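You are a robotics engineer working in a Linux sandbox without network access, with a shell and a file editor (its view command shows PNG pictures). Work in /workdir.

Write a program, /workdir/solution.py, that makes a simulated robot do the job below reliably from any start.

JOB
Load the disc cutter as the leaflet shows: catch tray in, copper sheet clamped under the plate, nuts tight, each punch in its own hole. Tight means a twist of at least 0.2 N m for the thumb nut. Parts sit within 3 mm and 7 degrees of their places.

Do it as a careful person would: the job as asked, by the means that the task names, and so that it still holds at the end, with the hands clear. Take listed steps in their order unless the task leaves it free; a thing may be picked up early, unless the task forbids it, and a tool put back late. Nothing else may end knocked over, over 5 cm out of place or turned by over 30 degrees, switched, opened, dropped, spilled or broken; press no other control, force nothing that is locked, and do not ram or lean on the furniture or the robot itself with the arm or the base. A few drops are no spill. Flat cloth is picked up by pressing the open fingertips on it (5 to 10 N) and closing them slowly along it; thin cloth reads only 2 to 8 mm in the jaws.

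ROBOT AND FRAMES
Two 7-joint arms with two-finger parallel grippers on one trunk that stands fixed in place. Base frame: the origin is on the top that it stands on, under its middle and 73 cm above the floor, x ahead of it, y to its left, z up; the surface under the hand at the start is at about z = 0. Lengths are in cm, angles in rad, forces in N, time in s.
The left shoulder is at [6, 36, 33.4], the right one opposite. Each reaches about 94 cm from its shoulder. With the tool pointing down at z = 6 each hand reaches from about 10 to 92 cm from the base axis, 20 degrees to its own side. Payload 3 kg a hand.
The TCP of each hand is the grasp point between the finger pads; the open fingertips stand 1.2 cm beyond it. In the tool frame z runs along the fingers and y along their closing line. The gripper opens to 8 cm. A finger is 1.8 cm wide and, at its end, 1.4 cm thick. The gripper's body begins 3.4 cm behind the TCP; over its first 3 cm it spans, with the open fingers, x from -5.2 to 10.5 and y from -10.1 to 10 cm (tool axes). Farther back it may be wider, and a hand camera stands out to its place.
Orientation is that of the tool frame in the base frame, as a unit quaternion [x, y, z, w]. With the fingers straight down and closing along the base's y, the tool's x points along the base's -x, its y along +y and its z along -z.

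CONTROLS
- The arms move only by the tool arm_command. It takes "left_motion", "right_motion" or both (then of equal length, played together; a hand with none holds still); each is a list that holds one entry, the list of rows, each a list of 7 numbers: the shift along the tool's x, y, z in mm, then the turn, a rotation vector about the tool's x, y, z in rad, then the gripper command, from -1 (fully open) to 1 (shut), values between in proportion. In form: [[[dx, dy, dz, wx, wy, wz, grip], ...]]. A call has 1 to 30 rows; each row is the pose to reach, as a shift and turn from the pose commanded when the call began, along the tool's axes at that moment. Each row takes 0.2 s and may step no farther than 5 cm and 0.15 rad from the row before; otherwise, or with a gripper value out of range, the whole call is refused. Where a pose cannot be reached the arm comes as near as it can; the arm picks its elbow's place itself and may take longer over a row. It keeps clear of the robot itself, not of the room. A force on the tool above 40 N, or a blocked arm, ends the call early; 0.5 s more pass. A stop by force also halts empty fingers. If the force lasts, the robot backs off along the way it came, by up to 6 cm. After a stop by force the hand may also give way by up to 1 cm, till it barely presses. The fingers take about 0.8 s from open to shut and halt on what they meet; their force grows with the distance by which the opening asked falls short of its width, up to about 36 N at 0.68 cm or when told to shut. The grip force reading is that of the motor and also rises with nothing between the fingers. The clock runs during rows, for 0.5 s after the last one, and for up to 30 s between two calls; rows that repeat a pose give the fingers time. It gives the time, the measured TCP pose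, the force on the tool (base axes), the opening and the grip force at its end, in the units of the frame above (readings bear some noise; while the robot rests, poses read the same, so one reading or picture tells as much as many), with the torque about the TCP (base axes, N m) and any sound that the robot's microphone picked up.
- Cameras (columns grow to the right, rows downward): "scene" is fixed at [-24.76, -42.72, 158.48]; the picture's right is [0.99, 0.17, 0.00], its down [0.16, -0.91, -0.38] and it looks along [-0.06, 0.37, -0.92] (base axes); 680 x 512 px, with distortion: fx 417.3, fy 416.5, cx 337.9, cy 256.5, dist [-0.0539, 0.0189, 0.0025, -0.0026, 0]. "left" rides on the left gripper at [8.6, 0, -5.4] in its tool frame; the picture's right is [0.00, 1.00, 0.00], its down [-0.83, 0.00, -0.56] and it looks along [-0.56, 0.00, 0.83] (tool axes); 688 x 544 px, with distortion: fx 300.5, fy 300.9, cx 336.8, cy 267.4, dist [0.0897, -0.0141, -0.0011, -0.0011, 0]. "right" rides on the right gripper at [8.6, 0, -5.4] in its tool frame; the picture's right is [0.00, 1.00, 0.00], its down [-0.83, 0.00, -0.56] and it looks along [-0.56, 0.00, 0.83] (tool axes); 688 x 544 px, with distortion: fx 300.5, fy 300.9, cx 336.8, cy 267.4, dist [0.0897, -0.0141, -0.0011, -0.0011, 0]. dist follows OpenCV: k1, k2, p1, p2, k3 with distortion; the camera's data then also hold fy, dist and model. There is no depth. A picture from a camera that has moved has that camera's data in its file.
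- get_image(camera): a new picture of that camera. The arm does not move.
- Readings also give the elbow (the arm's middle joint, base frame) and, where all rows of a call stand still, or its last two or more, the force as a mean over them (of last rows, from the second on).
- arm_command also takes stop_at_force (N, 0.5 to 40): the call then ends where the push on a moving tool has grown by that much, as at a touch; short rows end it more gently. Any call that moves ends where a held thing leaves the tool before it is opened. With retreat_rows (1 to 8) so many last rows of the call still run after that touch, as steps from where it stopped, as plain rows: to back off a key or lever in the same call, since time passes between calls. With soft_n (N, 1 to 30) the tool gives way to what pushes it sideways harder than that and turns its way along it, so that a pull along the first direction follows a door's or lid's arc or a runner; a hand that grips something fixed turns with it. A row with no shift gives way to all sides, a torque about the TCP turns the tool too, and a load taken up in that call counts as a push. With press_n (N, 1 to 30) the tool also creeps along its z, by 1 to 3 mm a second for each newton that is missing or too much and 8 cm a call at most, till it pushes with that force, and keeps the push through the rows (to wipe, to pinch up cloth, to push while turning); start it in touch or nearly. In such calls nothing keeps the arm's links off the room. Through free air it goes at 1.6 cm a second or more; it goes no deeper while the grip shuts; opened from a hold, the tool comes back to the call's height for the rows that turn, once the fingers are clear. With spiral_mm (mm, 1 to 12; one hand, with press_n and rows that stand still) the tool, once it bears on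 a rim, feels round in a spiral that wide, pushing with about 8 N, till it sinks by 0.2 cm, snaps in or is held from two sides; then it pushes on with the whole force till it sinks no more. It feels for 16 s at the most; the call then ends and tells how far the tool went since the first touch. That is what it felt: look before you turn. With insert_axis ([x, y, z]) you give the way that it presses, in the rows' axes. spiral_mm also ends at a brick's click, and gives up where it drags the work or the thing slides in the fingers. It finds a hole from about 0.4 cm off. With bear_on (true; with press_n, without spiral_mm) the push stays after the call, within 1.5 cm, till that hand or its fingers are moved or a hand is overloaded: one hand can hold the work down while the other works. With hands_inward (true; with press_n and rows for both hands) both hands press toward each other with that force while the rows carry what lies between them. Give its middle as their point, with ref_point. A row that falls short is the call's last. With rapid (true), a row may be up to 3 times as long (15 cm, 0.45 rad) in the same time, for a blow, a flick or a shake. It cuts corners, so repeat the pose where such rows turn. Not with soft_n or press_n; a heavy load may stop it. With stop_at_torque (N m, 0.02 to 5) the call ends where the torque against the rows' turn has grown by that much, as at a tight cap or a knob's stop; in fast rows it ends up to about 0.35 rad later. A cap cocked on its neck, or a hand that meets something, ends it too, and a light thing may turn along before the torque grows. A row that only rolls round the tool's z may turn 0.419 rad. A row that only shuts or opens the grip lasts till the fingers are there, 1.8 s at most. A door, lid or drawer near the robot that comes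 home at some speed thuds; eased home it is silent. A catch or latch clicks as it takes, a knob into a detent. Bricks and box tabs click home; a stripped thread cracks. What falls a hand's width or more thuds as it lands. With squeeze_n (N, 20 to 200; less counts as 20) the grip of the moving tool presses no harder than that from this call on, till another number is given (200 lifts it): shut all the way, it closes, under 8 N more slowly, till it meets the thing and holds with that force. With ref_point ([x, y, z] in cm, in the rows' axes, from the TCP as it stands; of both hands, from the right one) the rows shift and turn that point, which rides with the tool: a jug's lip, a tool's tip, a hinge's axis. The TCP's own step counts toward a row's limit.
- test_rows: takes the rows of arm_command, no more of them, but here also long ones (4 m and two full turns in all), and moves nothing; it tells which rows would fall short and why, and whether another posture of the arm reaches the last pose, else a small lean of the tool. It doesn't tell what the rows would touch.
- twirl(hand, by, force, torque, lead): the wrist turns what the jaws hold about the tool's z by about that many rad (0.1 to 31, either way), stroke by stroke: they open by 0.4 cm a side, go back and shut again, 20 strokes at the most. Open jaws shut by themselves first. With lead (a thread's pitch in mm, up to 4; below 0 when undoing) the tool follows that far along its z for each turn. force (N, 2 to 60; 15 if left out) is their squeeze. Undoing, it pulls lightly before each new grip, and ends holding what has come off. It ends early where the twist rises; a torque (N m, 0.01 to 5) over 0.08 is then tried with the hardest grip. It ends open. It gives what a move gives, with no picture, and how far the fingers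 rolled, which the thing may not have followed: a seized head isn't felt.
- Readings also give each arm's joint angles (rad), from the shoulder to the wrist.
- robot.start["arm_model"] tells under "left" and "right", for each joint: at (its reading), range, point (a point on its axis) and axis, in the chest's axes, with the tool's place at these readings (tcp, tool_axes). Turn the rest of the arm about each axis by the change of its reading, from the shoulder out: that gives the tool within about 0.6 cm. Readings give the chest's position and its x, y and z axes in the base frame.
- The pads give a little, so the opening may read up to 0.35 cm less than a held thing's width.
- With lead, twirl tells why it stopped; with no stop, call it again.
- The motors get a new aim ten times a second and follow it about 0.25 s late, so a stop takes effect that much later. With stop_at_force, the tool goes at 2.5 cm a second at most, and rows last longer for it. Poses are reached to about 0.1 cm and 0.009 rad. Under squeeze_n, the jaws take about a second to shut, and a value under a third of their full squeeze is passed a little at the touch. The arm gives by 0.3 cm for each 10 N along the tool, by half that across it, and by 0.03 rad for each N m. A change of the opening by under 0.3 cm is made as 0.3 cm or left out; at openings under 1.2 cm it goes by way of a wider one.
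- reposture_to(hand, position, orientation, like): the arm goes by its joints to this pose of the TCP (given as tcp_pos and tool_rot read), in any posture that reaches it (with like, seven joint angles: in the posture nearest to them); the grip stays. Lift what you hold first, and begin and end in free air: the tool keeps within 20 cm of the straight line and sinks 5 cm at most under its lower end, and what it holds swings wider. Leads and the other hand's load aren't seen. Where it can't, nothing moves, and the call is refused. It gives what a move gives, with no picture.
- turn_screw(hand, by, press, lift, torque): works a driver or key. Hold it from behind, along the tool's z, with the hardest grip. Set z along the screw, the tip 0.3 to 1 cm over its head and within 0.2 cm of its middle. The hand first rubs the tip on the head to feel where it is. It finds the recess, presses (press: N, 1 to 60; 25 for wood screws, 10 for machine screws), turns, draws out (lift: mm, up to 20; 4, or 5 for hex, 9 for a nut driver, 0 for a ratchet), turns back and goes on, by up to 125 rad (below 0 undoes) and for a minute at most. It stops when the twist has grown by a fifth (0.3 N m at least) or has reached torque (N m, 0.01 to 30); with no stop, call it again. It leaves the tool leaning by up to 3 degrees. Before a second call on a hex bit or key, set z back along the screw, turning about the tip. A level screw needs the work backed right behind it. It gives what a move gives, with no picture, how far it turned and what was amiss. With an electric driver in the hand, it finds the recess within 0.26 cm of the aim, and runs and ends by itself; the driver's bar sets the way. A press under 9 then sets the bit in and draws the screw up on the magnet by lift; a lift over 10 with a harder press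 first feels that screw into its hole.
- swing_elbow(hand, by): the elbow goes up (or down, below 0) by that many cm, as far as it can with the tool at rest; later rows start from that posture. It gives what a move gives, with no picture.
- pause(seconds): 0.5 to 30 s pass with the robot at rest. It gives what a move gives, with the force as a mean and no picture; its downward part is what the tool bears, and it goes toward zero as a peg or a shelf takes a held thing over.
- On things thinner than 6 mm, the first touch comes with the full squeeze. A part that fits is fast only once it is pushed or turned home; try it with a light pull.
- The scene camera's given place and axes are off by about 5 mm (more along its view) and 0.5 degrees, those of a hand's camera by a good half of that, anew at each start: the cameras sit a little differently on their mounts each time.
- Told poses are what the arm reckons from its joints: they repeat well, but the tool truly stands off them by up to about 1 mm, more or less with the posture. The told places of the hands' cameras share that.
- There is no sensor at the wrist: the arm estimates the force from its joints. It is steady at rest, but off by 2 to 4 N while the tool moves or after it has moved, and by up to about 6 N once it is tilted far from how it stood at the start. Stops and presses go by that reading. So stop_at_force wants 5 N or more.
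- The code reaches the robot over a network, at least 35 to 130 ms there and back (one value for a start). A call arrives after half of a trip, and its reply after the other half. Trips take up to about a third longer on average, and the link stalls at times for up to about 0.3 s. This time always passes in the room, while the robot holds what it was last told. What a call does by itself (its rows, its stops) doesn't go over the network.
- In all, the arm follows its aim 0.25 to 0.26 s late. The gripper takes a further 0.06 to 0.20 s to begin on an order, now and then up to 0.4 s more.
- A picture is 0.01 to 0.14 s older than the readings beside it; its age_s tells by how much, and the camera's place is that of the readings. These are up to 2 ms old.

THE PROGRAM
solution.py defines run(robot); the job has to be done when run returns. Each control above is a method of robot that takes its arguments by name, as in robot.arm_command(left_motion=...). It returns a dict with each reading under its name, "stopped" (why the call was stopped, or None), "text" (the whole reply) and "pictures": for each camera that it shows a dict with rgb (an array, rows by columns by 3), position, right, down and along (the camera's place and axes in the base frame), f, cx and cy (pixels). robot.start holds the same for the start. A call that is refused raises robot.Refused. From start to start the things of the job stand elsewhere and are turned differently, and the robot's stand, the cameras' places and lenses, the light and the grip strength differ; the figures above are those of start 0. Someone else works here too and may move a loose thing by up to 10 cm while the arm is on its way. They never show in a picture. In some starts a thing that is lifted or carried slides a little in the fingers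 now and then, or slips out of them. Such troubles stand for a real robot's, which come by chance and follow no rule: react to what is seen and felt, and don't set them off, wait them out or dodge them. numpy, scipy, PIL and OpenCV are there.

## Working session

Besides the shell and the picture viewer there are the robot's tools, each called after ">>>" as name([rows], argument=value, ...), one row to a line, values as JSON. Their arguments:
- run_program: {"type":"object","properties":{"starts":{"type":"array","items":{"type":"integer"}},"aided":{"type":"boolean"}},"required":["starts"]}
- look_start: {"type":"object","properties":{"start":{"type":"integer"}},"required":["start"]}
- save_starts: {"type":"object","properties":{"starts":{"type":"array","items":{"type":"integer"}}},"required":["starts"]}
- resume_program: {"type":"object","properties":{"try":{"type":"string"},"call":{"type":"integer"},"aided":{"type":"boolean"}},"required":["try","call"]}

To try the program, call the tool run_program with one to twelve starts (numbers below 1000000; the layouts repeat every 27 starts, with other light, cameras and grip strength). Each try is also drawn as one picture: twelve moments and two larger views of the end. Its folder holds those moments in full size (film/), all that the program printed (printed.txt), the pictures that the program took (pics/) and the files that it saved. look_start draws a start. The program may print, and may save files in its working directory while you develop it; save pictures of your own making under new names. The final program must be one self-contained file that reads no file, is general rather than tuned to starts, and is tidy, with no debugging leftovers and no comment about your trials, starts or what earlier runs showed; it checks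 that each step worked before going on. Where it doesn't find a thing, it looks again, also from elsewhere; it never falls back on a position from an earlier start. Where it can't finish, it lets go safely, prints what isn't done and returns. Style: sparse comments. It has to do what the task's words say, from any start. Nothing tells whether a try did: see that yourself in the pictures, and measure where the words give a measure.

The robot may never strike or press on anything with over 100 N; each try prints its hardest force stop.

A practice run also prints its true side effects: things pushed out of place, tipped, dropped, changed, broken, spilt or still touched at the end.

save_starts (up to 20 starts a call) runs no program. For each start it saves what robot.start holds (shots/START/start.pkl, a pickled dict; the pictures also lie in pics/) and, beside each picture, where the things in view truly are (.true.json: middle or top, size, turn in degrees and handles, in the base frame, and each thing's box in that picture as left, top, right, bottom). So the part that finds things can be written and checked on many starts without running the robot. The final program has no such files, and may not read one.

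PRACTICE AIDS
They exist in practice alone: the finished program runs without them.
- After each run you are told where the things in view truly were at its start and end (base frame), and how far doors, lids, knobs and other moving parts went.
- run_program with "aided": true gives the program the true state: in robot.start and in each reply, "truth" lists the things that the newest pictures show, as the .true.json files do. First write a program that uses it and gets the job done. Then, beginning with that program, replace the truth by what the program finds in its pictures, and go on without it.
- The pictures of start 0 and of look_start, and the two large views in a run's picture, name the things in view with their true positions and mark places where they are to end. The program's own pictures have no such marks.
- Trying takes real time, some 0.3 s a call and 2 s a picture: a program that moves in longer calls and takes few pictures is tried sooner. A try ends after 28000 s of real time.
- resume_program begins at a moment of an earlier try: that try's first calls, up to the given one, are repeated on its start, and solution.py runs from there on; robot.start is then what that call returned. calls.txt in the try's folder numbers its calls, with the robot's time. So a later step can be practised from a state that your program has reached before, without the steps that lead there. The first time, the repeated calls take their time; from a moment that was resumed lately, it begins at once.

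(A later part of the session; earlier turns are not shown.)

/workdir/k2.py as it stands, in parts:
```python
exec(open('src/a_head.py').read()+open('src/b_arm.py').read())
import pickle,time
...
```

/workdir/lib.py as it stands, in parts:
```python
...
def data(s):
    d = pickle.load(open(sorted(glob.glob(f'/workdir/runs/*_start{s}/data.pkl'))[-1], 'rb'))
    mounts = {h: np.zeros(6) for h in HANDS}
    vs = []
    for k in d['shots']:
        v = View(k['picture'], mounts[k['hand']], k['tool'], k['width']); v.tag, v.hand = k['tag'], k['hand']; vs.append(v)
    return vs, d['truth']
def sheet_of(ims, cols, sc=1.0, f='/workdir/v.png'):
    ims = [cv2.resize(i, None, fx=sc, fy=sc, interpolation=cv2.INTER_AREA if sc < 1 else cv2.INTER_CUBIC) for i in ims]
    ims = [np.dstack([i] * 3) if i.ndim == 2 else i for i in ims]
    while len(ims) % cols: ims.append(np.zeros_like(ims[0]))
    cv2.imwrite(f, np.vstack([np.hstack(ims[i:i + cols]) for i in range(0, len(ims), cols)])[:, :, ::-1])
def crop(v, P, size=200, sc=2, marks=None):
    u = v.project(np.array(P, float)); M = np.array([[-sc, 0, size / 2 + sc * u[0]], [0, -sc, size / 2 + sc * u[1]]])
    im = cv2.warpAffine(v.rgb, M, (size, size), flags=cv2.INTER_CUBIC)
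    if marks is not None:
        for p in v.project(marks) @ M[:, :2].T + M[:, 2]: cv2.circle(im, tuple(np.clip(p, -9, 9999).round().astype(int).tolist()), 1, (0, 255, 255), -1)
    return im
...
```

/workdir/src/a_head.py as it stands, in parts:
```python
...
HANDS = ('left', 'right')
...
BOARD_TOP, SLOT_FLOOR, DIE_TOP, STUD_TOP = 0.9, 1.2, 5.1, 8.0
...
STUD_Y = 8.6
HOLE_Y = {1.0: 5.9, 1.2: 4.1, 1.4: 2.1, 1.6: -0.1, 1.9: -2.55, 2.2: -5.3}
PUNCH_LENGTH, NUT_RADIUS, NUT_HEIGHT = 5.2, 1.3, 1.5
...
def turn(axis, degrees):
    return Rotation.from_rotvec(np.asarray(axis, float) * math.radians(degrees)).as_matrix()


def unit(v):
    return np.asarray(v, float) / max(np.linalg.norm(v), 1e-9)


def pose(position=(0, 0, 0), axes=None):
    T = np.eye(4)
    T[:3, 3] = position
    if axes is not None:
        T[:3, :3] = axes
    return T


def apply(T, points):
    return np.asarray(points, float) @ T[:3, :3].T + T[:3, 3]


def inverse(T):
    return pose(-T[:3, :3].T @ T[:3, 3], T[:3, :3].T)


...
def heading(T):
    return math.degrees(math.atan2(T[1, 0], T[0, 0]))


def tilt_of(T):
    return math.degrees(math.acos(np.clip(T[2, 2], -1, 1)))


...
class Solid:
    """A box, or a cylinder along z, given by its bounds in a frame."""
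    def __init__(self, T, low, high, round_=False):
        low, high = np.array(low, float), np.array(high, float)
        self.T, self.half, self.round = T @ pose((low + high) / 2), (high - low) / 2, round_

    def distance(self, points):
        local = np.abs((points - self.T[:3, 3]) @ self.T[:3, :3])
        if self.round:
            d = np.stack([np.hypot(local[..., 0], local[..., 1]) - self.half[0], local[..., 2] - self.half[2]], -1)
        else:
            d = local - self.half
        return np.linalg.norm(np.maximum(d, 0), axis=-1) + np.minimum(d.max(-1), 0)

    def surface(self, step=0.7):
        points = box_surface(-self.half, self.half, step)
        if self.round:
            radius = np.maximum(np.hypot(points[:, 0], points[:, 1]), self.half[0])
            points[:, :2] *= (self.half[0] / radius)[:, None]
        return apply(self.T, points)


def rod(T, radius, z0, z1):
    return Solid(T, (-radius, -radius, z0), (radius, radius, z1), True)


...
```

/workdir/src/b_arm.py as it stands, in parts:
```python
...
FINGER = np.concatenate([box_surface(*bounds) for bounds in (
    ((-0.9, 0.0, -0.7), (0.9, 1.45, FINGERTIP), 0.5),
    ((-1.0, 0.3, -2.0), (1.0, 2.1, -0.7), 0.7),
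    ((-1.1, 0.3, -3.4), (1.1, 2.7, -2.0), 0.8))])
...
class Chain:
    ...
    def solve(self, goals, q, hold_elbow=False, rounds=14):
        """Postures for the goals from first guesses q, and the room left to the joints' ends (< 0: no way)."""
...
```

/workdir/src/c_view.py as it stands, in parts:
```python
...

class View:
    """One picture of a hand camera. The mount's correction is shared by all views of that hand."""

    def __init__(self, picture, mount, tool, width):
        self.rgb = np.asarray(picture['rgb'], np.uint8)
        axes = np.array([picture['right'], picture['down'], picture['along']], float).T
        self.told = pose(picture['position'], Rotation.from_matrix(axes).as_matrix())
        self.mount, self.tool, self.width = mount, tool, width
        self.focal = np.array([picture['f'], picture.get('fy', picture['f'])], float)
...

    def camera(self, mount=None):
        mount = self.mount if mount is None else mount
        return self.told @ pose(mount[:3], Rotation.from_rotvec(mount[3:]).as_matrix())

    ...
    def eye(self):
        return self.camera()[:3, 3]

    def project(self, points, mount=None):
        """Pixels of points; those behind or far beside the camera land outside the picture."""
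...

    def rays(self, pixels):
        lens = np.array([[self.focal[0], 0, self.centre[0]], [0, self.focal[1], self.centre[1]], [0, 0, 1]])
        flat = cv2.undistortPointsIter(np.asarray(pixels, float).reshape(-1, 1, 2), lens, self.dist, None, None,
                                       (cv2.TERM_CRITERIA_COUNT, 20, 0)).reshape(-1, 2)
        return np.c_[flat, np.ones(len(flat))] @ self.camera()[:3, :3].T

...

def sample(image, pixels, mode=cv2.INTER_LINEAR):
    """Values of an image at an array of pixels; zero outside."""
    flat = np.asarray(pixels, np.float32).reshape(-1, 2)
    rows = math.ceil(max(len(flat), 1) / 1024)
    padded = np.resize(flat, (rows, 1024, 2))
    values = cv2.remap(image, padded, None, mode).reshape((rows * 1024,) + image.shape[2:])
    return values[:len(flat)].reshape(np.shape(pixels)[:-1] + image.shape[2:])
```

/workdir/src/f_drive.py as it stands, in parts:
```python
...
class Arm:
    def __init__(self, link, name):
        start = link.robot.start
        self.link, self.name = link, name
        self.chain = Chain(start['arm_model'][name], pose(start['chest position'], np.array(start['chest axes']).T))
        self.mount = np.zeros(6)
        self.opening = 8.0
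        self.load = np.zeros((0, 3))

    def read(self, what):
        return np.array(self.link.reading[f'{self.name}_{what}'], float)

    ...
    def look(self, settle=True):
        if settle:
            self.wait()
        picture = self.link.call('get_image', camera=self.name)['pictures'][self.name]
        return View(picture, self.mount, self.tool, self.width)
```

```bash
cd /workdir && python3 - <<'E'
s=open('src/a_head.py').read()
s=s.replace('''def unit(v):
    return np.asarray(v, float) / max(np.linalg.norm(v), 1e-9)
''','''def unit(v):
    return np.asarray(v, float) / np.maximum(np.linalg.norm(v, axis=-1, keepdims=True), 1e-9)


def ramp(value, zero, one):
    return np.clip((value - zero) / (one - zero), 0, 1)
''')
s=s.replace('''        self.T, self.half, self.round = T @ pose((low + high) / 2), (high - low) / 2, round_

''','''        self.T, self.half, self.round = T @ pose((low + high) / 2), (high - low) / 2, round_

    def placed(self, T):
        return Solid(T @ self.T, -self.half, self.half, self.round)

    def covers(self, points, eye):
        """Which points it hides from the eye."""
        start = (points - self.T[:3, 3]) @ self.T[:3, :3]
        way = (eye - points) @ self.T[:3, :3] + 1e-9
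        half = self.half * ([0.92, 0.92, 1] if self.round else 1) - 0.03
        a, b = (-half - start) / way, (half - start) / way
        near, far = np.minimum(a, b).max(-1), np.maximum(a, b).min(-1)
        return (near < far) & (far > 0) & (near < 1)

''')
open('src/a_head.py','w').write(s)
s=open('src/c_view.py').read()
old=s[s.index('class View:'):s.index('    def camera(self')]
new='''class Lens:
    """What is learnt about a hand camera: the correction to its mount, and how the bare bench looks in it."""

    def __init__(self):
        self.mount, self.white = np.zeros(6), None


class View:
    """One picture of a hand camera."""

    def __init__(self, picture, lens, tool, width):
        axes = np.array([picture['right'], picture['down'], picture['along']], float).T
        self.told = pose(picture['position'], Rotation.from_matrix(axes).as_matrix())
        self.lens, self.tool, self.width, self.tints = lens, tool, width, {}
        self.focal = np.array([picture['f'], picture.get('fy', picture['f'])], float)
        self.centre = np.array([picture['cx'], picture['cy']], float)
        self.dist = np.array(picture.get('dist', np.zeros(5)), float)
        self.rgb = np.asarray(picture['rgb'], np.uint8)
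        self.free = np.zeros(self.rgb.shape[:2], np.uint8)
        self.free[4:int(self.centre[1] + 0.78 * self.focal[1]), 4:-4] = 1
        for side in (1, -1):
            finger = (FINGER + Y * width / 2) * [1, side, 1]
            for part in (finger[:, 2] >= -0.7, finger[:, 2] <= -0.7):
                hull = cv2.convexHull(self.project(apply(tool, finger[part])).round().astype(np.int32))
                cv2.fillConvexPoly(self.free, hull, 0)
                cv2.polylines(self.free, [hull], True, 0, 8 if lens.mount.any() else 20)
        smooth = cv2.GaussianBlur(self.rgb.astype(np.float32), (0, 0), 0.7)
        if lens.white is None:
            bench = self.project(np.stack(np.meshgrid(np.arange(8, 45), np.arange(-45, 45), 0), -1).reshape(-1, 3))
            colours = sample(smooth, bench[self.shows(bench)])
            lens.white = np.median(colours[colours.sum(1) > np.percentile(colours.sum(1), 55)], 0)
        self.balanced = (smooth + 4) / (lens.white + 4)

    def shows(self, pixels):
        return sample(self.free, pixels, cv2.INTER_NEAREST) > 0

    def tint(self, name):
        """How much each pixel looks like the named material, from 0 to 1."""
        if name not in self.tints:
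            tone = np.log(cv2.GaussianBlur(self.balanced, (0, 0), 0.7))
            light, red, blue = tone.mean(2), tone[..., 0] - tone[..., 1], tone[..., 2] - tone[..., 1]
            if name == 'green':
                value = ramp(red, -0.1, -0.2) * ramp(blue, 0.15, 0.05)
            elif name == 'blue':
                value = ramp(red, -0.08, -0.16) * ramp(blue, 0.12, 0.22)
            elif name == 'red':
                value = ramp(red + blue, 0.25, 0.5) * ramp(red, 0.25, 0.4)
            elif name == 'copper':
                value = ramp(red, 0.2, 0.33) * ramp(red + blue, 0.4, 0.25)
                value = np.maximum(value, ramp(self.rgb[..., 0].astype(np.float32), 235, 252))
            elif name == 'brass':
                value = ramp(blue, -0.16, -0.32) * ramp(red, 0.36, 0.26)
            else:
                size = int(np.clip(3.2 * self.focal[0] / (self.eye[2] - 3), 25, 110))
                around = cv2.morphologyEx(tone[..., 1], cv2.MORPH_CLOSE, np.ones((size, size), np.uint8))
                value = ramp(around - tone[..., 1], 0.1, 0.4) * ramp(light, -0.35, -0.7)
                value *= ramp(np.abs(red + 0.02), 0.22, 0.12) * ramp(np.abs(blue - 0.05), 0.24, 0.14)
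            self.tints[name] = value.astype(np.float32)
        return self.tints[name]

'''
s=s.replace(old,new).replace("mount = self.mount if mount is None","mount = self.lens.mount if mount is None")
s=s[:s.index('    def rays(self')].rstrip()+'\n\n\n'+s[s.index('def sample(image'):]
open('src/c_view.py','w').write(s)
s=open('src/f_drive.py').read()
s=s.replace("self.mount = np.zeros(6)","self.lens = Lens()").replace("View(picture, self.mount,","View(picture, self.lens,")
open('src/f_drive.py','w').write(s)
s=open('lib.py').read()
s=s.replace("mounts = {h: np.zeros(6) for h in HANDS}","mounts = {h: Lens() for h in HANDS}")
s+='''
def ortho(v, C, x0, x1, y0, y1, z, ppc, img=None):
    xs = np.arange(x1, x0, -1 / ppc); ys = np.arange(y1, y0, -1 / ppc)
    P = np.stack([*np.meshgrid(xs, ys, indexing='ij'), np.full((len(xs), len(ys)), z)], -1)
    uv = v.project(apply(C, P)).astype(np.float32)
    return cv2.remap(v.rgb if img is None else img, uv, None, cv2.INTER_CUBIC)
def get(tr, n): return [t for t in tr if n in t['name']]
def cutter_of(tr): return pose(np.array(get(tr, 'cutter base')[0]['centre']) * [1, 1, 0])
'''
open('lib.py','w').write(s)
E
cat > src/d_fit.py <<'E'


# ---------------------------------------------------------------- fitting shapes to pictures

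def strokes(corners, step=0.3):
    """Samples along a closed line, each as a point and a second one just beyond it."""
    closed = np.concatenate([corners, corners[:1]])
    run = np.r_[0, np.cumsum(np.linalg.norm(np.diff(closed, axis=0), axis=1))]
    at = np.linspace(0, run[-1], max(14, round(run[-1] / step)), endpoint=False)[:, None] + [0.05, 0.06]
    return np.stack([np.interp(at, run, coordinate) for coordinate in closed.T], -1)


def circle(radius, z, y=0.0):
    angles = np.linspace(0, 2 * np.pi, 32, endpoint=False)
    return np.c_[radius * np.cos(angles), y + radius * np.sin(angles), np.full(32, z)]


def rectangle(x0, x1, y0, y1, z):
    return np.array([(x0, y0, z), (x1, y0, z), (x1, y1, z), (x0, y1, z)], float)


class Shape:
    """A thing's solids, the convex bodies whose outline shows in its tint, and the edges marked on it."""

    def __init__(self, blocks, bodies=(), marks=(), tint=None, step=0.3):
        self.blocks, self.tint = blocks, tint
        self.bodies = [np.concatenate(body) for body in bodies]
        self.marks = np.concatenate([strokes(mark, step) for mark in marks] + [np.zeros((0, 2, 3))])
        self.points = np.concatenate([block.surface() for block in blocks])
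        self.middle = (self.points.min(0) + self.points.max(0)) / 2

    def solids(self, T):
        return [block.placed(T) for block in self.blocks]

    def outline(self, T, view):
        camera = inverse(view.camera()) @ T

        def flat(points):
            local = apply(camera, points)
            return (view.focal * local[:, :2] / np.maximum(local[:, 2:], 0.5)).astype(np.float32)

        rims = [body[cv2.convexHull(flat(body), returnPoints=False)[:, 0]] for body in self.bodies]
        found = [np.zeros((0, 2, 3))]
        for rim in rims:
            edges = strokes(rim, 0.25 if len(rim) > 8 else 0.4)
            for other in (flat(other) for other in rims if other is not rim):
                edges = edges[[cv2.pointPolygonTest(other, p, True) < -1 for p in flat(edges[:, 0]).tolist()]]
            found.append(edges)
        return np.concatenate(found)

    def edges(self, T, view, others=()):
        """The samples of its edges that the view shows, in its own frame, and which lie on the outline."""
        outline = self.outline(T, view)
        edges = np.concatenate([outline, self.marks])
        outer = np.arange(len(edges)) < len(outline)
        points = apply(T, edges[:, 0])
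        seen = view.shows(view.project(points))
        for solid in self.solids(T):
            seen &= outer | ~solid.covers(points, view.eye)
        for solid in others:
            if seen.any():
                seen &= ~solid.covers(points, view.eye)
        return edges[seen], outer[seen]


def nearest_edges(view, edges, outer, tint, reach):
    """For each sample: the best edge within reach across it, the normal, its offset in pixels and its weight."""
    pixels = view.project(edges)
    along = unit(pixels[:, 1] - pixels[:, 0])
    normal = along[:, ::-1] * [1, -1]
    step = 0.5 if reach < 9 else 1.0
    offsets = np.arange(-reach - 2, reach + 2.01, step)
    line = pixels[:, :1] + offsets[:, None] * normal[:, None]
    profile = sum(sample(view.balanced, line + k * along[:, None]) for k in (-1, 0, 1)) / 3
    change = np.linalg.norm(np.gradient(profile, step, axis=1), axis=2) / np.sqrt(profile.mean(2) + 0.05)
    strength = change * view.shows(line)
    if tint:
        inside = sample(view.tint(tint), line - 2.5 * normal[:, None])
        outside = sample(view.tint(tint), line + 2.5 * normal[:, None])
        strength *= np.where(outer[:, None], 0.12 + 0.88 * ramp(inside - outside, 0, 0.6), 1)
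    peak = (change >= np.roll(change, 1, 1)) & (change >= np.roll(change, -1, 1)) & (np.abs(offsets) <= reach)
    merit = peak * np.sqrt(strength) * (1 - 0.5 * (offsets / reach) ** 2)
    best = np.clip(merit.argmax(1), 1, len(offsets) - 2)
    rows = np.arange(len(best))
    a, b, c = (change[rows, best + k] for k in (-1, 0, 1))
    offset = offsets[best] + step * np.clip(0.5 * (a - c) / np.minimum(a - 2 * b + c, -1e-6), -0.5, 0.5)
    weight = peak[rows, best] * ramp(strength[rows, best], 0.015, 0.07)
    return pixels[:, 0] + offset[:, None] * normal, normal, offset, weight


def agreement(shape, T, views, others=()):
    """The share of the shape's visible edges that the pictures bear out, and how many samples are visible."""
    total, count = 0.0, 0
    for view in views:
        edges, outer = shape.edges(T, view, others)
        if len(edges) > 3:
            _, _, offset, weight = nearest_edges(view, apply(T, edges), outer, shape.tint, 2)
            total, count = total + (weight * np.exp(-(offset / 1.3) ** 2)).sum(), count + len(edges)
    return total / max(count, 1), count


def fit(shape, T, views, spread, reaches=(6, 3, 2), others=(), frame=None, lens=None):
    """The pose near T whose edges match the views.

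    spread gives the likely shift (cm) and turn (degrees) along the frame's axes, by default upright ones at the
    shape's middle. With a lens, the mount of its camera is corrected as well.
    """
    frame = pose(apply(T, shape.middle)) if frame is None else frame
    sigma = np.r_[spread[:3], np.radians(spread[3:]), [0.3] * 3 + [0.006] * 3 if lens else []]
    x = np.r_[np.zeros(6), lens.mount if lens else []]
    local = inverse(frame) @ T

    def posed(x):
        return frame @ pose(x[:3], Rotation.from_rotvec(x[3:6]).as_matrix()) @ local

    for reach in reaches:
        found = []
        for view in views:
            edges, outer = shape.edges(posed(x), view, others)
            if len(edges) > 3:
                found.append((view, edges[:, 0], *nearest_edges(view, apply(posed(x), edges), outer, shape.tint, reach)))
        if not found:
            break

        def misses(x):
            at, mount = posed(x), x[6:] if lens else None
            return np.concatenate([((view.project(apply(at, points), mount) - pixels) * normal).sum(1)
                                   for view, points, pixels, normal, _, _ in found])

        trust, miss = np.concatenate([f[-1] for f in found]), misses(x)
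        slope = np.stack([(misses(x + 1e-3 * step) - miss) / 1e-3 for step in np.diag(sigma)], 1)
        change = np.zeros(len(x))
        for scale in np.linspace(reach, max(0.5, reach / 4), 6):
            weight = trust / (1 + ((miss + slope @ change) / scale) ** 2) / (4 * scale ** 2)
            change = -np.linalg.solve(slope.T * weight @ slope + np.eye(len(x)), slope.T * weight @ miss + x / sigma)
        x = x + change * sigma
        if lens:
            lens.mount = x[6:]
    return posed(x)


def hole_marks(z, chamfer):
    return [circle(size / 2 + chamfer, z, y) for size, y in HOLE_Y.items()]


def block(x0, x1, y0, y1, z0, z1):
    return Solid(pose(), (x0, y0, z0), (x1, y1, z1))


def cuboid(x0, x1, y0, y1, z0, z1):
    return [rectangle(x0, x1, y0, y1, z0), rectangle(x0, x1, y0, y1, z1)]


def punch_shape(size):
    r = size / 2
    body = [circle(r, 0), circle(r, PUNCH_LENGTH - 0.2), circle(r - 0.2, PUNCH_LENGTH)]
    return Shape([rod(pose(), r, 0, PUNCH_LENGTH)], [body], tint='black')


CUTTER = Shape(
    [block(-2.2, 2.2, -10, 10, 3.2, DIE_TOP), block(-4, 4, 7, 10.4, BOARD_TOP, 3.2), block(-4, 4, -10.4, -7, BOARD_TOP, 3.2),
     block(3.4, 4, -7, 7, BOARD_TOP, 3.2), *(rod(pose(y * Y), 0.4, DIE_TOP, STUD_TOP) for y in (STUD_Y, -STUD_Y))],
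    marks=[rectangle(-2.2, 2.2, -10, 10, DIE_TOP), *hole_marks(DIE_TOP, 0.015)])
E
cat > t.py <<'E'
exec(open('lib.py').read())
FLAT=(1,1,.01,.05,.05,3)
for s in (5,1,10,7,26,21,11,4,25,29,44):
    vs,tr=data(s); C=cutter_of(tr)
    for h in HANDS:
        dv=[v for v in vs if v.hand==h and v.tag=='die']
        if not dv: continue
        t=time.time()
        T=fit(CUTTER,C,dv,FLAT,(12,8,5,3,2,2),lens=dv[0].lens)
        print(s,h,len(dv),(T[:3,3]-C[:3,3]).round(3),round(heading(T),2),dv[0].lens.mount[:3].round(2),np.degrees(dv[0].lens.mount[3:]).round(2),np.round(agreement(CUTTER,T,dv),2),[round(agreement(CUTTER,T,[v])[0],2) for v in vs if v.hand==h and v.tag=='survey'],round(time.time()-t,2))
E
python3 t.py
```

```text
5 left 3 [0.041 0.084 0.   ] -0.03 [ 0.15 -0.09  0.5 ] [ 0.29 -0.11  0.35] [  0.94 778.  ] [np.float64(0.64), np.float64(0.74), np.float64(0.52)] 0.07
5 right 3 [-0.008  0.09  -0.   ] 0.22 [-0.2   0.13 -0.38] [ 0.19  0.24 -0.47] [  0.93 778.  ] [np.float64(0.85), np.float64(0.71), np.float64(0.45), np.float64(0.93)] 0.07
1 left 3 [ 0.079  0.044 -0.   ] -0.16 [ 0.35 -0.13 -0.12] [-0.03 -0.19  0.3 ] [  0.93 778.  ] [np.float64(0.61), np.float64(0.66), np.float64(0.92)] 0.2
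1 right 3 [0.047 0.049 0.   ] -0.02 [-0.1  -0.15  0.2 ] [-0.02  0.06 -0.22] [  0.95 778.  ] [np.float64(0.92), np.float64(0.84), np.float64(0.93), np.float64(0.88)] 0.12
10 left 3 [-0.083  0.137 -0.001] 0.07 [ 0.08 -0.2  -0.71] [ 0.08 -0.04 -0.12] [  0.91 777.  ] [np.float64(0.66), np.float64(0.8), np.float64(0.91)] 0.07
10 right 3 [-0.066  0.06  -0.   ] 0.21 [-0.04  0.21 -0.13] [ 0.4  -0.13 -0.03] [  0.9 779. ] [np.float64(0.83), np.float64(0.59), np.float64(0.46), np.float64(0.7)] 0.07
7 left 3 [-0.133  0.011  0.   ] 0.11 [0.11 0.15 0.16] [ 0.13  0.29 -0.07] [  0.94 778.  ] [np.float64(0.85), np.float64(0.83), np.float64(0.9)] 0.06
7 right 3 [-0.135  0.038  0.   ] 0.32 [-0.39  0.08  0.09] [-0.15  0.48 -0.39] [  0.96 778.  ] [np.float64(0.95), np.float64(0.81), np.float64(0.43), np.float64(0.81)] 0.06
26 left 3 [ 0.132 -0.083  0.   ] 0.34 [-0.17  0.18  0.4 ] [ 0.16  0.16 -0.59] [  0.94 779.  ] [np.float64(0.85), np.float64(0.67), np.float64(0.49)] 0.07
26 right 3 [ 0.064 -0.047  0.   ] 0.05 [ 0.11 -0.1   0.16] [ 0.03 -0.    0.06] [  0.96 779.  ] [np.float64(0.96), np.float64(0.96), np.float64(0.86), np.float64(0.89)] 0.07
21 left 3 [ 0.111  0.116 -0.   ] 0.47 [-0.11  0.09 -0.29] [-0.13  0.28 -0.54] [  0.92 777.  ] [np.float64(0.56), np.float64(0.27), np.float64(0.78)] 0.07
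21 right 3 [ 0.058  0.071 -0.   ] -0.1 [ 0.18  0.17 -0.28] [ 0.01  0.07 -0.33] [  0.93 779.  ] [np.float64(0.84), np.float64(0.85), np.float64(0.62), np.float64(0.74)] 0.06
11 left 3 [-0.04  -0.208  0.   ] -0.32 [0.25 0.08 0.3 ] [ 0.29 -0.19  0.18] [  0.96 778.  ] [np.float64(0.36), np.float64(0.53), np.float64(0.3)] 0.07
11 right 3 [ 0.105 -0.073 -0.001] 0.11 [-0.1   0.44 -0.42] [0.02 0.2  0.02] [  0.92 780.  ] [np.float64(0.57), np.float64(0.53), np.float64(0.38), np.float64(0.94)] 0.13
4 left 3 [-0.056  0.113  0.   ] 0.05 [-0.14  0.    0.13] [0.04 0.02 0.37] [  0.96 777.  ] [np.float64(0.91), np.float64(0.95), np.float64(0.55)] 0.07
4 right 3 [-0.041  0.075  0.   ] 0.32 [0.09 0.2  0.12] [ 0.15  0.26 -0.52] [  0.94 779.  ] [np.float64(0.84), np.float64(0.42), np.float64(0.42), np.float64(0.61)] 0.06
25 left 3 [-0.002 -0.111 -0.   ] 0.03 [ 0.25 -0.15 -0.17] [ 0.06 -0.01  0.19] [  0.95 777.  ] [np.float64(0.77), np.float64(0.85), np.float64(0.67)] 0.07
25 right 3 [ 0.003 -0.043 -0.   ] 0.04 [-0.16  0.06 -0.32] [ 0.03 -0.2  -0.09] [  0.97 778.  ] [np.float64(0.94), np.float64(0.95), np.float64(0.74), np.float64(0.88)] 0.07
29 left 3 [-0.047 -0.075  0.   ] -0.18 [-0.15  0.04  0.2 ] [0.   0.08 0.22] [  0.92 780.  ] [np.float64(0.45), np.float64(0.33), np.float64(0.86)] 0.06
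29 right 3 [0.019 0.053 0.   ] 0.26 [-0.06  0.08  0.36] [-0.22  0.24 -0.5 ] [  0.93 780.  ] [np.float64(0.84), np.float64(0.66), np.float64(0.38), np.float64(0.95)] 0.06
44 left 3 [ 0.024  0.066 -0.   ] 0.28 [ 0.33 -0.09 -0.17] [ 0.09  0.23 -0.22] [  0.9 777. ] [np.float64(0.44), np.float64(0.2), np.float64(0.66)] 0.07
44 right 3 [-0.061  0.089  0.   ] 0.22 [-0.   -0.05  0.17] [ 0.15 -0.02 -0.07] [  0.96 779.  ] [np.float64(0.69), np.float64(0.53), np.float64(0.39), np.float64(0.95)] 0.06
```

```bash
cd /workdir && cat >> lib.py <<'E'
def calibrated(s):
    vs, tr = data(s); C = cutter_of(tr)
    for h in HANDS:
        hv = [v for v in vs if v.hand == h and v.tag in ('die', 'survey')]
        if hv: fit(CUTTER, C, hv, (1, 1, .01, .05, .05, 3), (12, 8, 5, 3, 2, 2), lens=hv[0].lens)
    return vs, tr, C
E
cat > t.py <<'E'
exec(open('lib.py').read())
FLAT=(1,1,.01,.05,.05,3)
for s in (5,10,21,11,29,44):
    vs,tr,C=calibrated(s)
    for h in HANDS:
        hv=[v for v in vs if v.hand==h and v.tag in('die','survey')]
        T=fit(CUTTER,C,hv,FLAT)
        print(s,h,(T[:3,3]-C[:3,3]).round(3),round(heading(T),2),hv[0].lens.mount[:3].round(2),np.degrees(hv[0].lens.mount[3:]).round(2),[float(round(agreement(CUTTER,T,[v])[0],2)) for v in hv])
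vs,tr,C=calibrated(29)
def grid(im,x1,y1,ppc):
    im=im.copy()
    for x in range(int(x1),int(x1-im.shape[0]/ppc),-1):
        r=int(round((x1-x)*ppc)); cv2.line(im,(0,r),(8,r),(255,0,0),1)
        if x%2==0: cv2.putText(im,str(x),(10,r+4),0,.4,(255,0,0),1)
    for y in range(int(y1),int(y1-im.shape[1]/ppc),-1):
        c=int(round((y1-y)*ppc)); cv2.line(im,(c,0),(c,8),(255,0,0),1)
        if y%2==0: cv2.putText(im,str(y),(c-8,20),0,.4,(255,0,0),1)
    return im
sv=[v for v in vs if v.tag=='survey']
print(get(tr,'leaflet'),C[:3,3])
sheet_of([grid(ortho(sv[0],C,4,24,-30,30,0,28),24,30,28),grid(ortho(sv[0],C,-6,14,-30,30,2.3,28),14,30,28)],1)
E
python3 t.py
```

```text
5 left [0.043 0.086 0.006] -0.06 [ 0.16 -0.17  0.47] [-0.03 -0.15  0.38] [0.9, 0.83, 0.93, 0.97, 0.87, 0.93]
5 right [-0.008  0.09  -0.002] 0.03 [-0.17  0.11 -0.37] [ 0.15  0.14 -0.3 ] [0.92, 0.93, 0.96, 0.95, 0.93, 0.91, 0.94]
10 left [-0.082  0.136  0.002] 0.12 [ 0.09 -0.24 -0.72] [-0.05 -0.06 -0.19] [0.87, 0.88, 0.95, 0.92, 0.89, 0.92]
10 right [-0.069  0.059  0.001] -0.05 [-0.    0.22 -0.13] [ 0.43 -0.3   0.2 ] [0.88, 0.87, 0.88, 0.9, 0.92, 0.87, 0.9]
21 left [0.107 0.117 0.001] 0.13 [-0.07  0.07 -0.3 ] [-0.2   0.09 -0.26] [0.89, 0.89, 0.95, 0.93, 0.88, 0.92]
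21 right [0.057 0.078 0.001] -0.02 [ 0.19  0.1  -0.28] [-0.21  0.07 -0.41] [0.92, 0.9, 0.9, 0.94, 0.93, 0.9, 0.93]
11 left [-0.036 -0.218  0.   ] 0.27 [0.23 0.12 0.32] [ 0.44 -0.03 -0.38] [0.94, 0.64, 0.86, 0.9, 0.88, 0.93]
11 right [ 0.104 -0.07   0.002] -0.09 [-0.09  0.4  -0.43] [-0.12  0.14  0.23] [0.85, 0.89, 0.93, 0.95, 0.94, 0.87, 0.93]
29 left [-0.045 -0.074  0.002] -0.01 [-0.16 -0.01  0.18] [-0.16  0.15  0.05] [0.85, 0.91, 0.88, 0.94, 0.89, 0.9]
29 right [0.022 0.052 0.   ] 0.11 [-0.05  0.05  0.35] [-0.33  0.18 -0.36] [0.93, 0.92, 0.92, 0.96, 0.96, 0.9, 0.93]
44 left [0.022 0.073 0.002] -0.13 [ 0.44 -0.1  -0.18] [ 0.03 -0.17  0.06] [0.78, 0.82, 0.85, 0.91, 0.85, 0.89]
44 right [-0.061  0.098  0.002] 0.02 [ 0.05 -0.08  0.18] [ 0.04 -0.2   0.08] [0.96, 0.96, 0.98, 0.94, 0.95, 0.94, 0.95]
[{'name': 'leaflet', 'centre': [60.2, 7.5, 13.3], 'size': [42.0, 19.3, 26.5], 'yaw': -92.0, 'tilt': 0, 'foot_top_z': [0.0, 26.5]}] [33.6  9.1  0. ]
```

View /workdir/v.png

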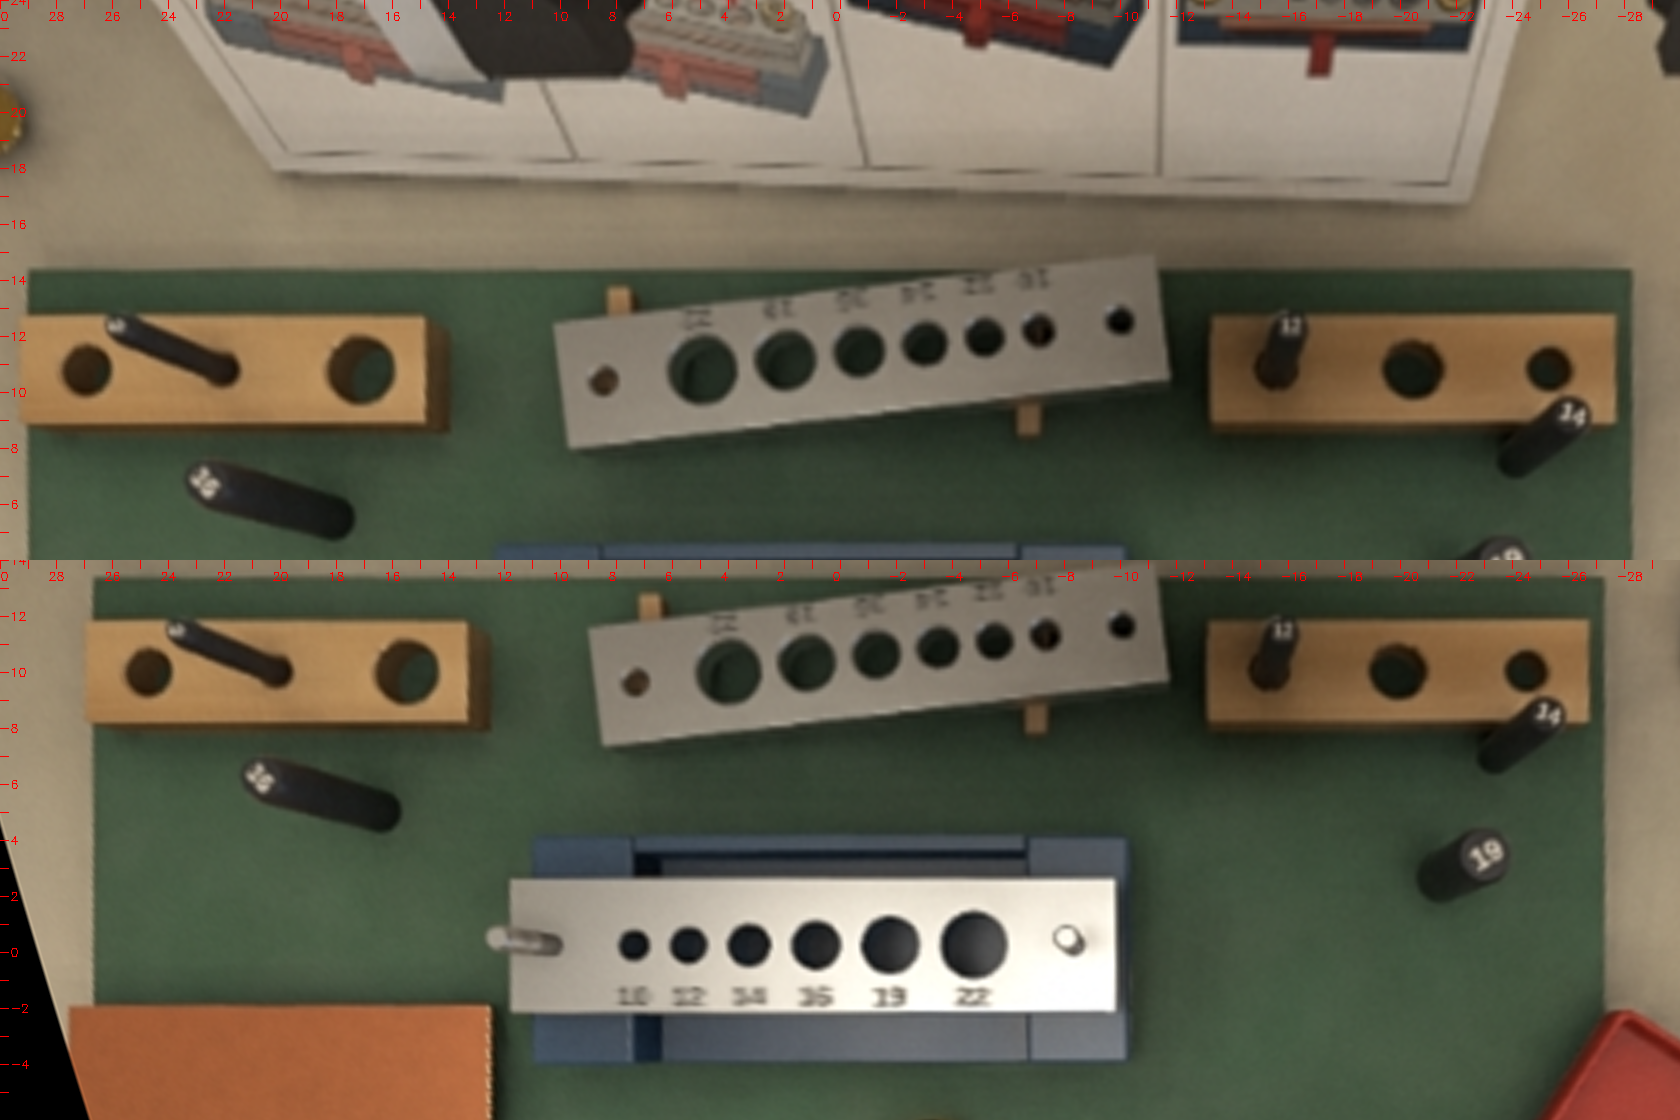

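```bash
cd /workdir && cat > t.py <<'E'
exec(open('lib.py').read())
ims=[]
for s in (29,10,21,44,7):
    vs,tr,C=calibrated(s)
    lf=get(tr,'leaflet')[0]; L=pose(np.array(lf['centre'])*[1,1,0],turn(Z,lf['yaw']+90))@pose((-9.65,0,0))
    res=[]
    for lean in (24,26,28,30,32):
        sh=Shape([block(0,.1,-21,21,0,29.7)],marks=[np.array([(0,-21,0),(0,21,0),(0,21,29.7),(0,-21,29.7)],float)],step=.6)
        T0=L@pose((0,0,.4),turn(Y,lean))
        T=fit(sh,T0,vs,(.5,.5,.5,.2,2,1),(6,4,3,2,2))
        D=inverse(L)@T
        res.append((round(agreement(sh,T,vs)[0],2),D[:3,3].round(2).tolist(),round(tilt_of(D),1)))
    print(s,max(res))
    if s in(29,10): 
        for v in vs:
            p=v.project(apply(L,[(3,21,3),(3,-21,3)]))
            for k in (0,1):
                if v.shows(p)[k] and np.linalg.norm(v.eye-apply(L,(3,21-42*k,3)))<42 and len(ims)<12: ims.append(crop(v,apply(L,(3,21-42*k,3)),320,1.5))
sheet_of(ims,6,1)
E
python3 t.py
```

```text
29 (np.float64(0.89), [0.09, -0.08, 0.52], 29.6)
10 (np.float64(0.82), [-0.07, -0.01, 0.5], 31.9)
21 (np.float64(0.9), [0.06, 0.01, 0.52], 30.2)
44 (np.float64(0.9), [-0.03, 0.02, 0.5], 30.7)
7 (np.float64(0.96), [-0.11, -0.01, 0.54], 29.9)
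```

View /workdir/v.png

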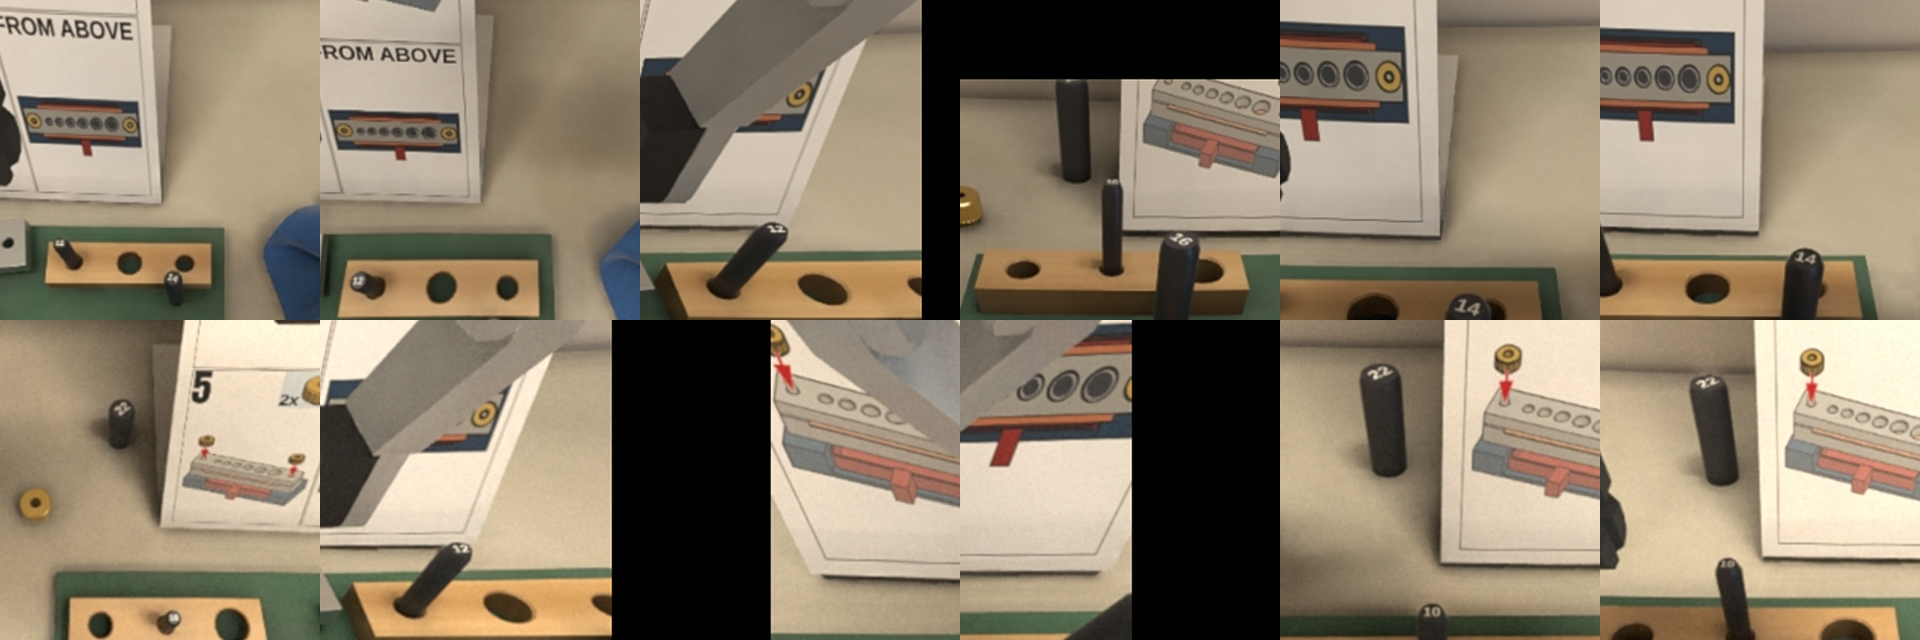

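```bash
cd /workdir && python3 - <<'E'
s=open('src/d_fit.py').read()
s=s[:s.index('CUTTER = Shape(')]
s+='''CUTTER = Shape(
    [block(-2.2, 2.2, -10, 10, 3.2, DIE_TOP), block(3.4, 4, -7, 7, BOARD_TOP, 3.2),
     block(-4, 4, 7, 10.4, BOARD_TOP, 3.2), block(-4, 4, -10.4, -7, BOARD_TOP, 3.2),
     rod(pose(STUD_Y * Y), 0.4, DIE_TOP, STUD_TOP), rod(pose(-STUD_Y * Y), 0.4, DIE_TOP, STUD_TOP)],
    marks=[rectangle(-2.2, 2.2, -10, 10, DIE_TOP), rectangle(-4, 4, -10.4, 10.4, 3.2), *hole_marks(DIE_TOP, 0.015)])
BOARD = Shape([block(-10, 14, -28, 28, 0, BOARD_TOP)], [[rectangle(-10, 14, -28, 28, BOARD_TOP)]], tint='green')
RACKS = [block(8.2, 11.85, 13.2, 26.9, 0, 2.3), block(8.2, 11.85, -26.9, -13.2, 0, 2.3)]
BATTENS = [block(7.9, 13.1, y - 0.4, y + 0.4, 0, 1.7) for y in (-6.9, 6.9)]
BATTENS += [block(-6.2, -3.0, y - 0.4, y + 0.4, 0, 2.1) for y in (15, 25)]
CARD = pose((0, 0, 0.5), turn(Y, 30))
LEAFLET = Shape([Solid(CARD, (0, -21, 0), (14, 21, 30))], step=0.6,
                marks=[apply(CARD, rectangle(0, 30, -21, 21, 0)[:, ::-1])])
TRAY = Shape([block(-3.3, 3.3, -6.6, 6.6, 0, 1.6), block(-6, -3.3, -0.8, 0.8, 0, 1.8)],
             [cuboid(-3.3, 3.3, -6.6, 6.6, 0, 1.6), cuboid(-6, -3.3, -0.8, 0.8, 0, 1.8)], tint='red')
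SHEET = Shape([block(-2.7, 2.7, -7.5, 7.5, 0, 0.1)], [cuboid(-2.7, 2.7, -7.5, 7.5, 0, 0.1)], tint='copper')
PLATE = Shape([block(-2.1, 2.1, -10, 10, 0, 1.2)], [cuboid(-2.1, 2.1, -10, 10, 0, 1.2)],
              [rectangle(-2.1, 2.1, -10, 10, 1.2), *hole_marks(1.2, 0.1), circle(0.52, 1.2, STUD_Y), circle(0.52, 1.2, -STUD_Y)])
NUT = Shape([rod(pose(), 1.3, 0.4, 1.5), rod(pose(), 0.73, 0, 0.4)],
            [[circle(1.3, 0.4), circle(1.3, 1.5)], [circle(0.73, 0), circle(0.73, 0.4)]], [circle(0.43, 1.5)], 'brass', 0.2)
PUNCHES = {size: punch_shape(size) for size in HOLE_Y}
'''
open('src/d_fit.py','w').write(s)
E
cat >> lib.py <<'E'
SIZES = {'ten': 1.0, 'twelve': 1.2, 'fourteen': 1.4, 'sixteen': 1.6, 'nineteen': 1.9, 'twenty-two': 2.2}
def shape_of(t):
    n = t['name']
    return PUNCHES[SIZES[n.split()[0]]] if 'punch' in n else {'catch tray': TRAY, 'copper sheet': SHEET, 'guide plate': PLATE, 'thumb nut': NUT}.get(n)
def rough(t):
    sh = shape_of(t); return pose(t['centre'], turn(Z, t['yaw'] + 90)) @ pose(-sh.middle)
def overlay(v, sh, T, size=400, sc=2, others=()):
    e, o = sh.edges(T, v, others); return crop(v, apply(T, sh.middle), size, sc, apply(T, e[:, 0]))
E
cat > t.py <<'E'
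exec(open('lib.py').read())
ims=[]
for s in (29,44,21):
    vs,tr,C=calibrated(s)
    for t in tr:
        sh=shape_of(t)
        if not sh or t['tilt'] or ('punch' in t['name'] and 'nine' not in t['name']): continue
        near=sorted([v for v in vs if len(sh.edges(rough(t),v)[0])>10],key=lambda v:np.linalg.norm(v.eye-t['centre'])+np.linalg.norm(v.project(np.array(t['centre']))-v.centre)/40)
        T=fit(sh,rough(t),near[:6],(.5,.5,.3,3,3,3),(6,3,2))
        print(s,t['name'],(apply(T,sh.middle)-t['centre']).round(2),round(tilt_of(T),1),np.round([agreement(sh,T,[v])[0] for v in near[:6]],2))
        if s==29 or(s==44 and 'tray' in t['name']): ims.append(overlay(near[0],sh,T,480,1.6 if sh in(TRAY,SHEET,PLATE) else 4))
sheet_of(ims[:8],4)
E
python3 t.py
```

```text
29 catch tray [ 0.05 -0.14 -0.17] 2.1 [0.66 0.74 0.74 0.61 0.66 0.45]
29 copper sheet [-0.02  0.03 -0.01] 0.1 [0.91 0.66 0.74 0.84 0.89 0.77]
29 guide plate [-0.01 -0.06  0.01] 0.3 [0.66 0.61 0.69 0.6  0.72 0.63]
29 thumb nut [-0.07 -0.09  0.01] 2.5 [0.8  0.72 0.82 0.76 0.8  0.8 ]
29 thumb nut [ 0.01  0.03 -0.09] 0.4 [0.7  0.8  0.56 0.85 0.33 0.56]
29 nineteen millimetre punch [ 0.08  0.03 -0.  ] 0.4 [0.37 0.5  0.51 0.56 0.57 0.47]
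44 catch tray [-0.05  0.05 -0.04] 3.2 [0.63 0.64 0.9  0.43 0.48 0.57]
44 guide plate [-0.01  0.08  0.01] 0.4 [0.55 0.64 0.7  0.7  0.73 0.61]
44 nineteen millimetre punch [-0.03  0.06  0.02] 0.1 [0.02 0.78 0.72 0.67 0.46 0.12]
44 thumb nut [-0.08  0.13 -0.11] 2.4 [0.88 0.85 0.77 0.82 0.74 0.73]
44 thumb nut [ 0.02  0.14 -0.12] 2.2 [0.85 0.76 0.82 0.66 0.73 0.78]
44 copper sheet [-0.05  0.12 -0.02] 0.1 [0.96 0.88 0.5  0.53 0.93 0.75]
21 catch tray [-0.04 -0.    0.02] 1.9 [0.49 0.49 0.43 0.25 0.86 0.61]
21 copper sheet [ 0.07  0.11 -0.03] 0.3 [0.92 0.91 0.92 0.95 0.93 0.7 ]
21 guide plate [0.07 0.09 0.01] 0.3 [0.71 0.7  0.74 0.76 0.68 0.79]
21 thumb nut [ 0.09  0.07 -0.06] 1.6 [0.83 0.75 0.85 0.87 0.81 0.81]
21 thumb nut [ 0.09  0.08 -0.09] 3.0 [0.78 0.83 0.8  0.46 0.43 0.85]
```

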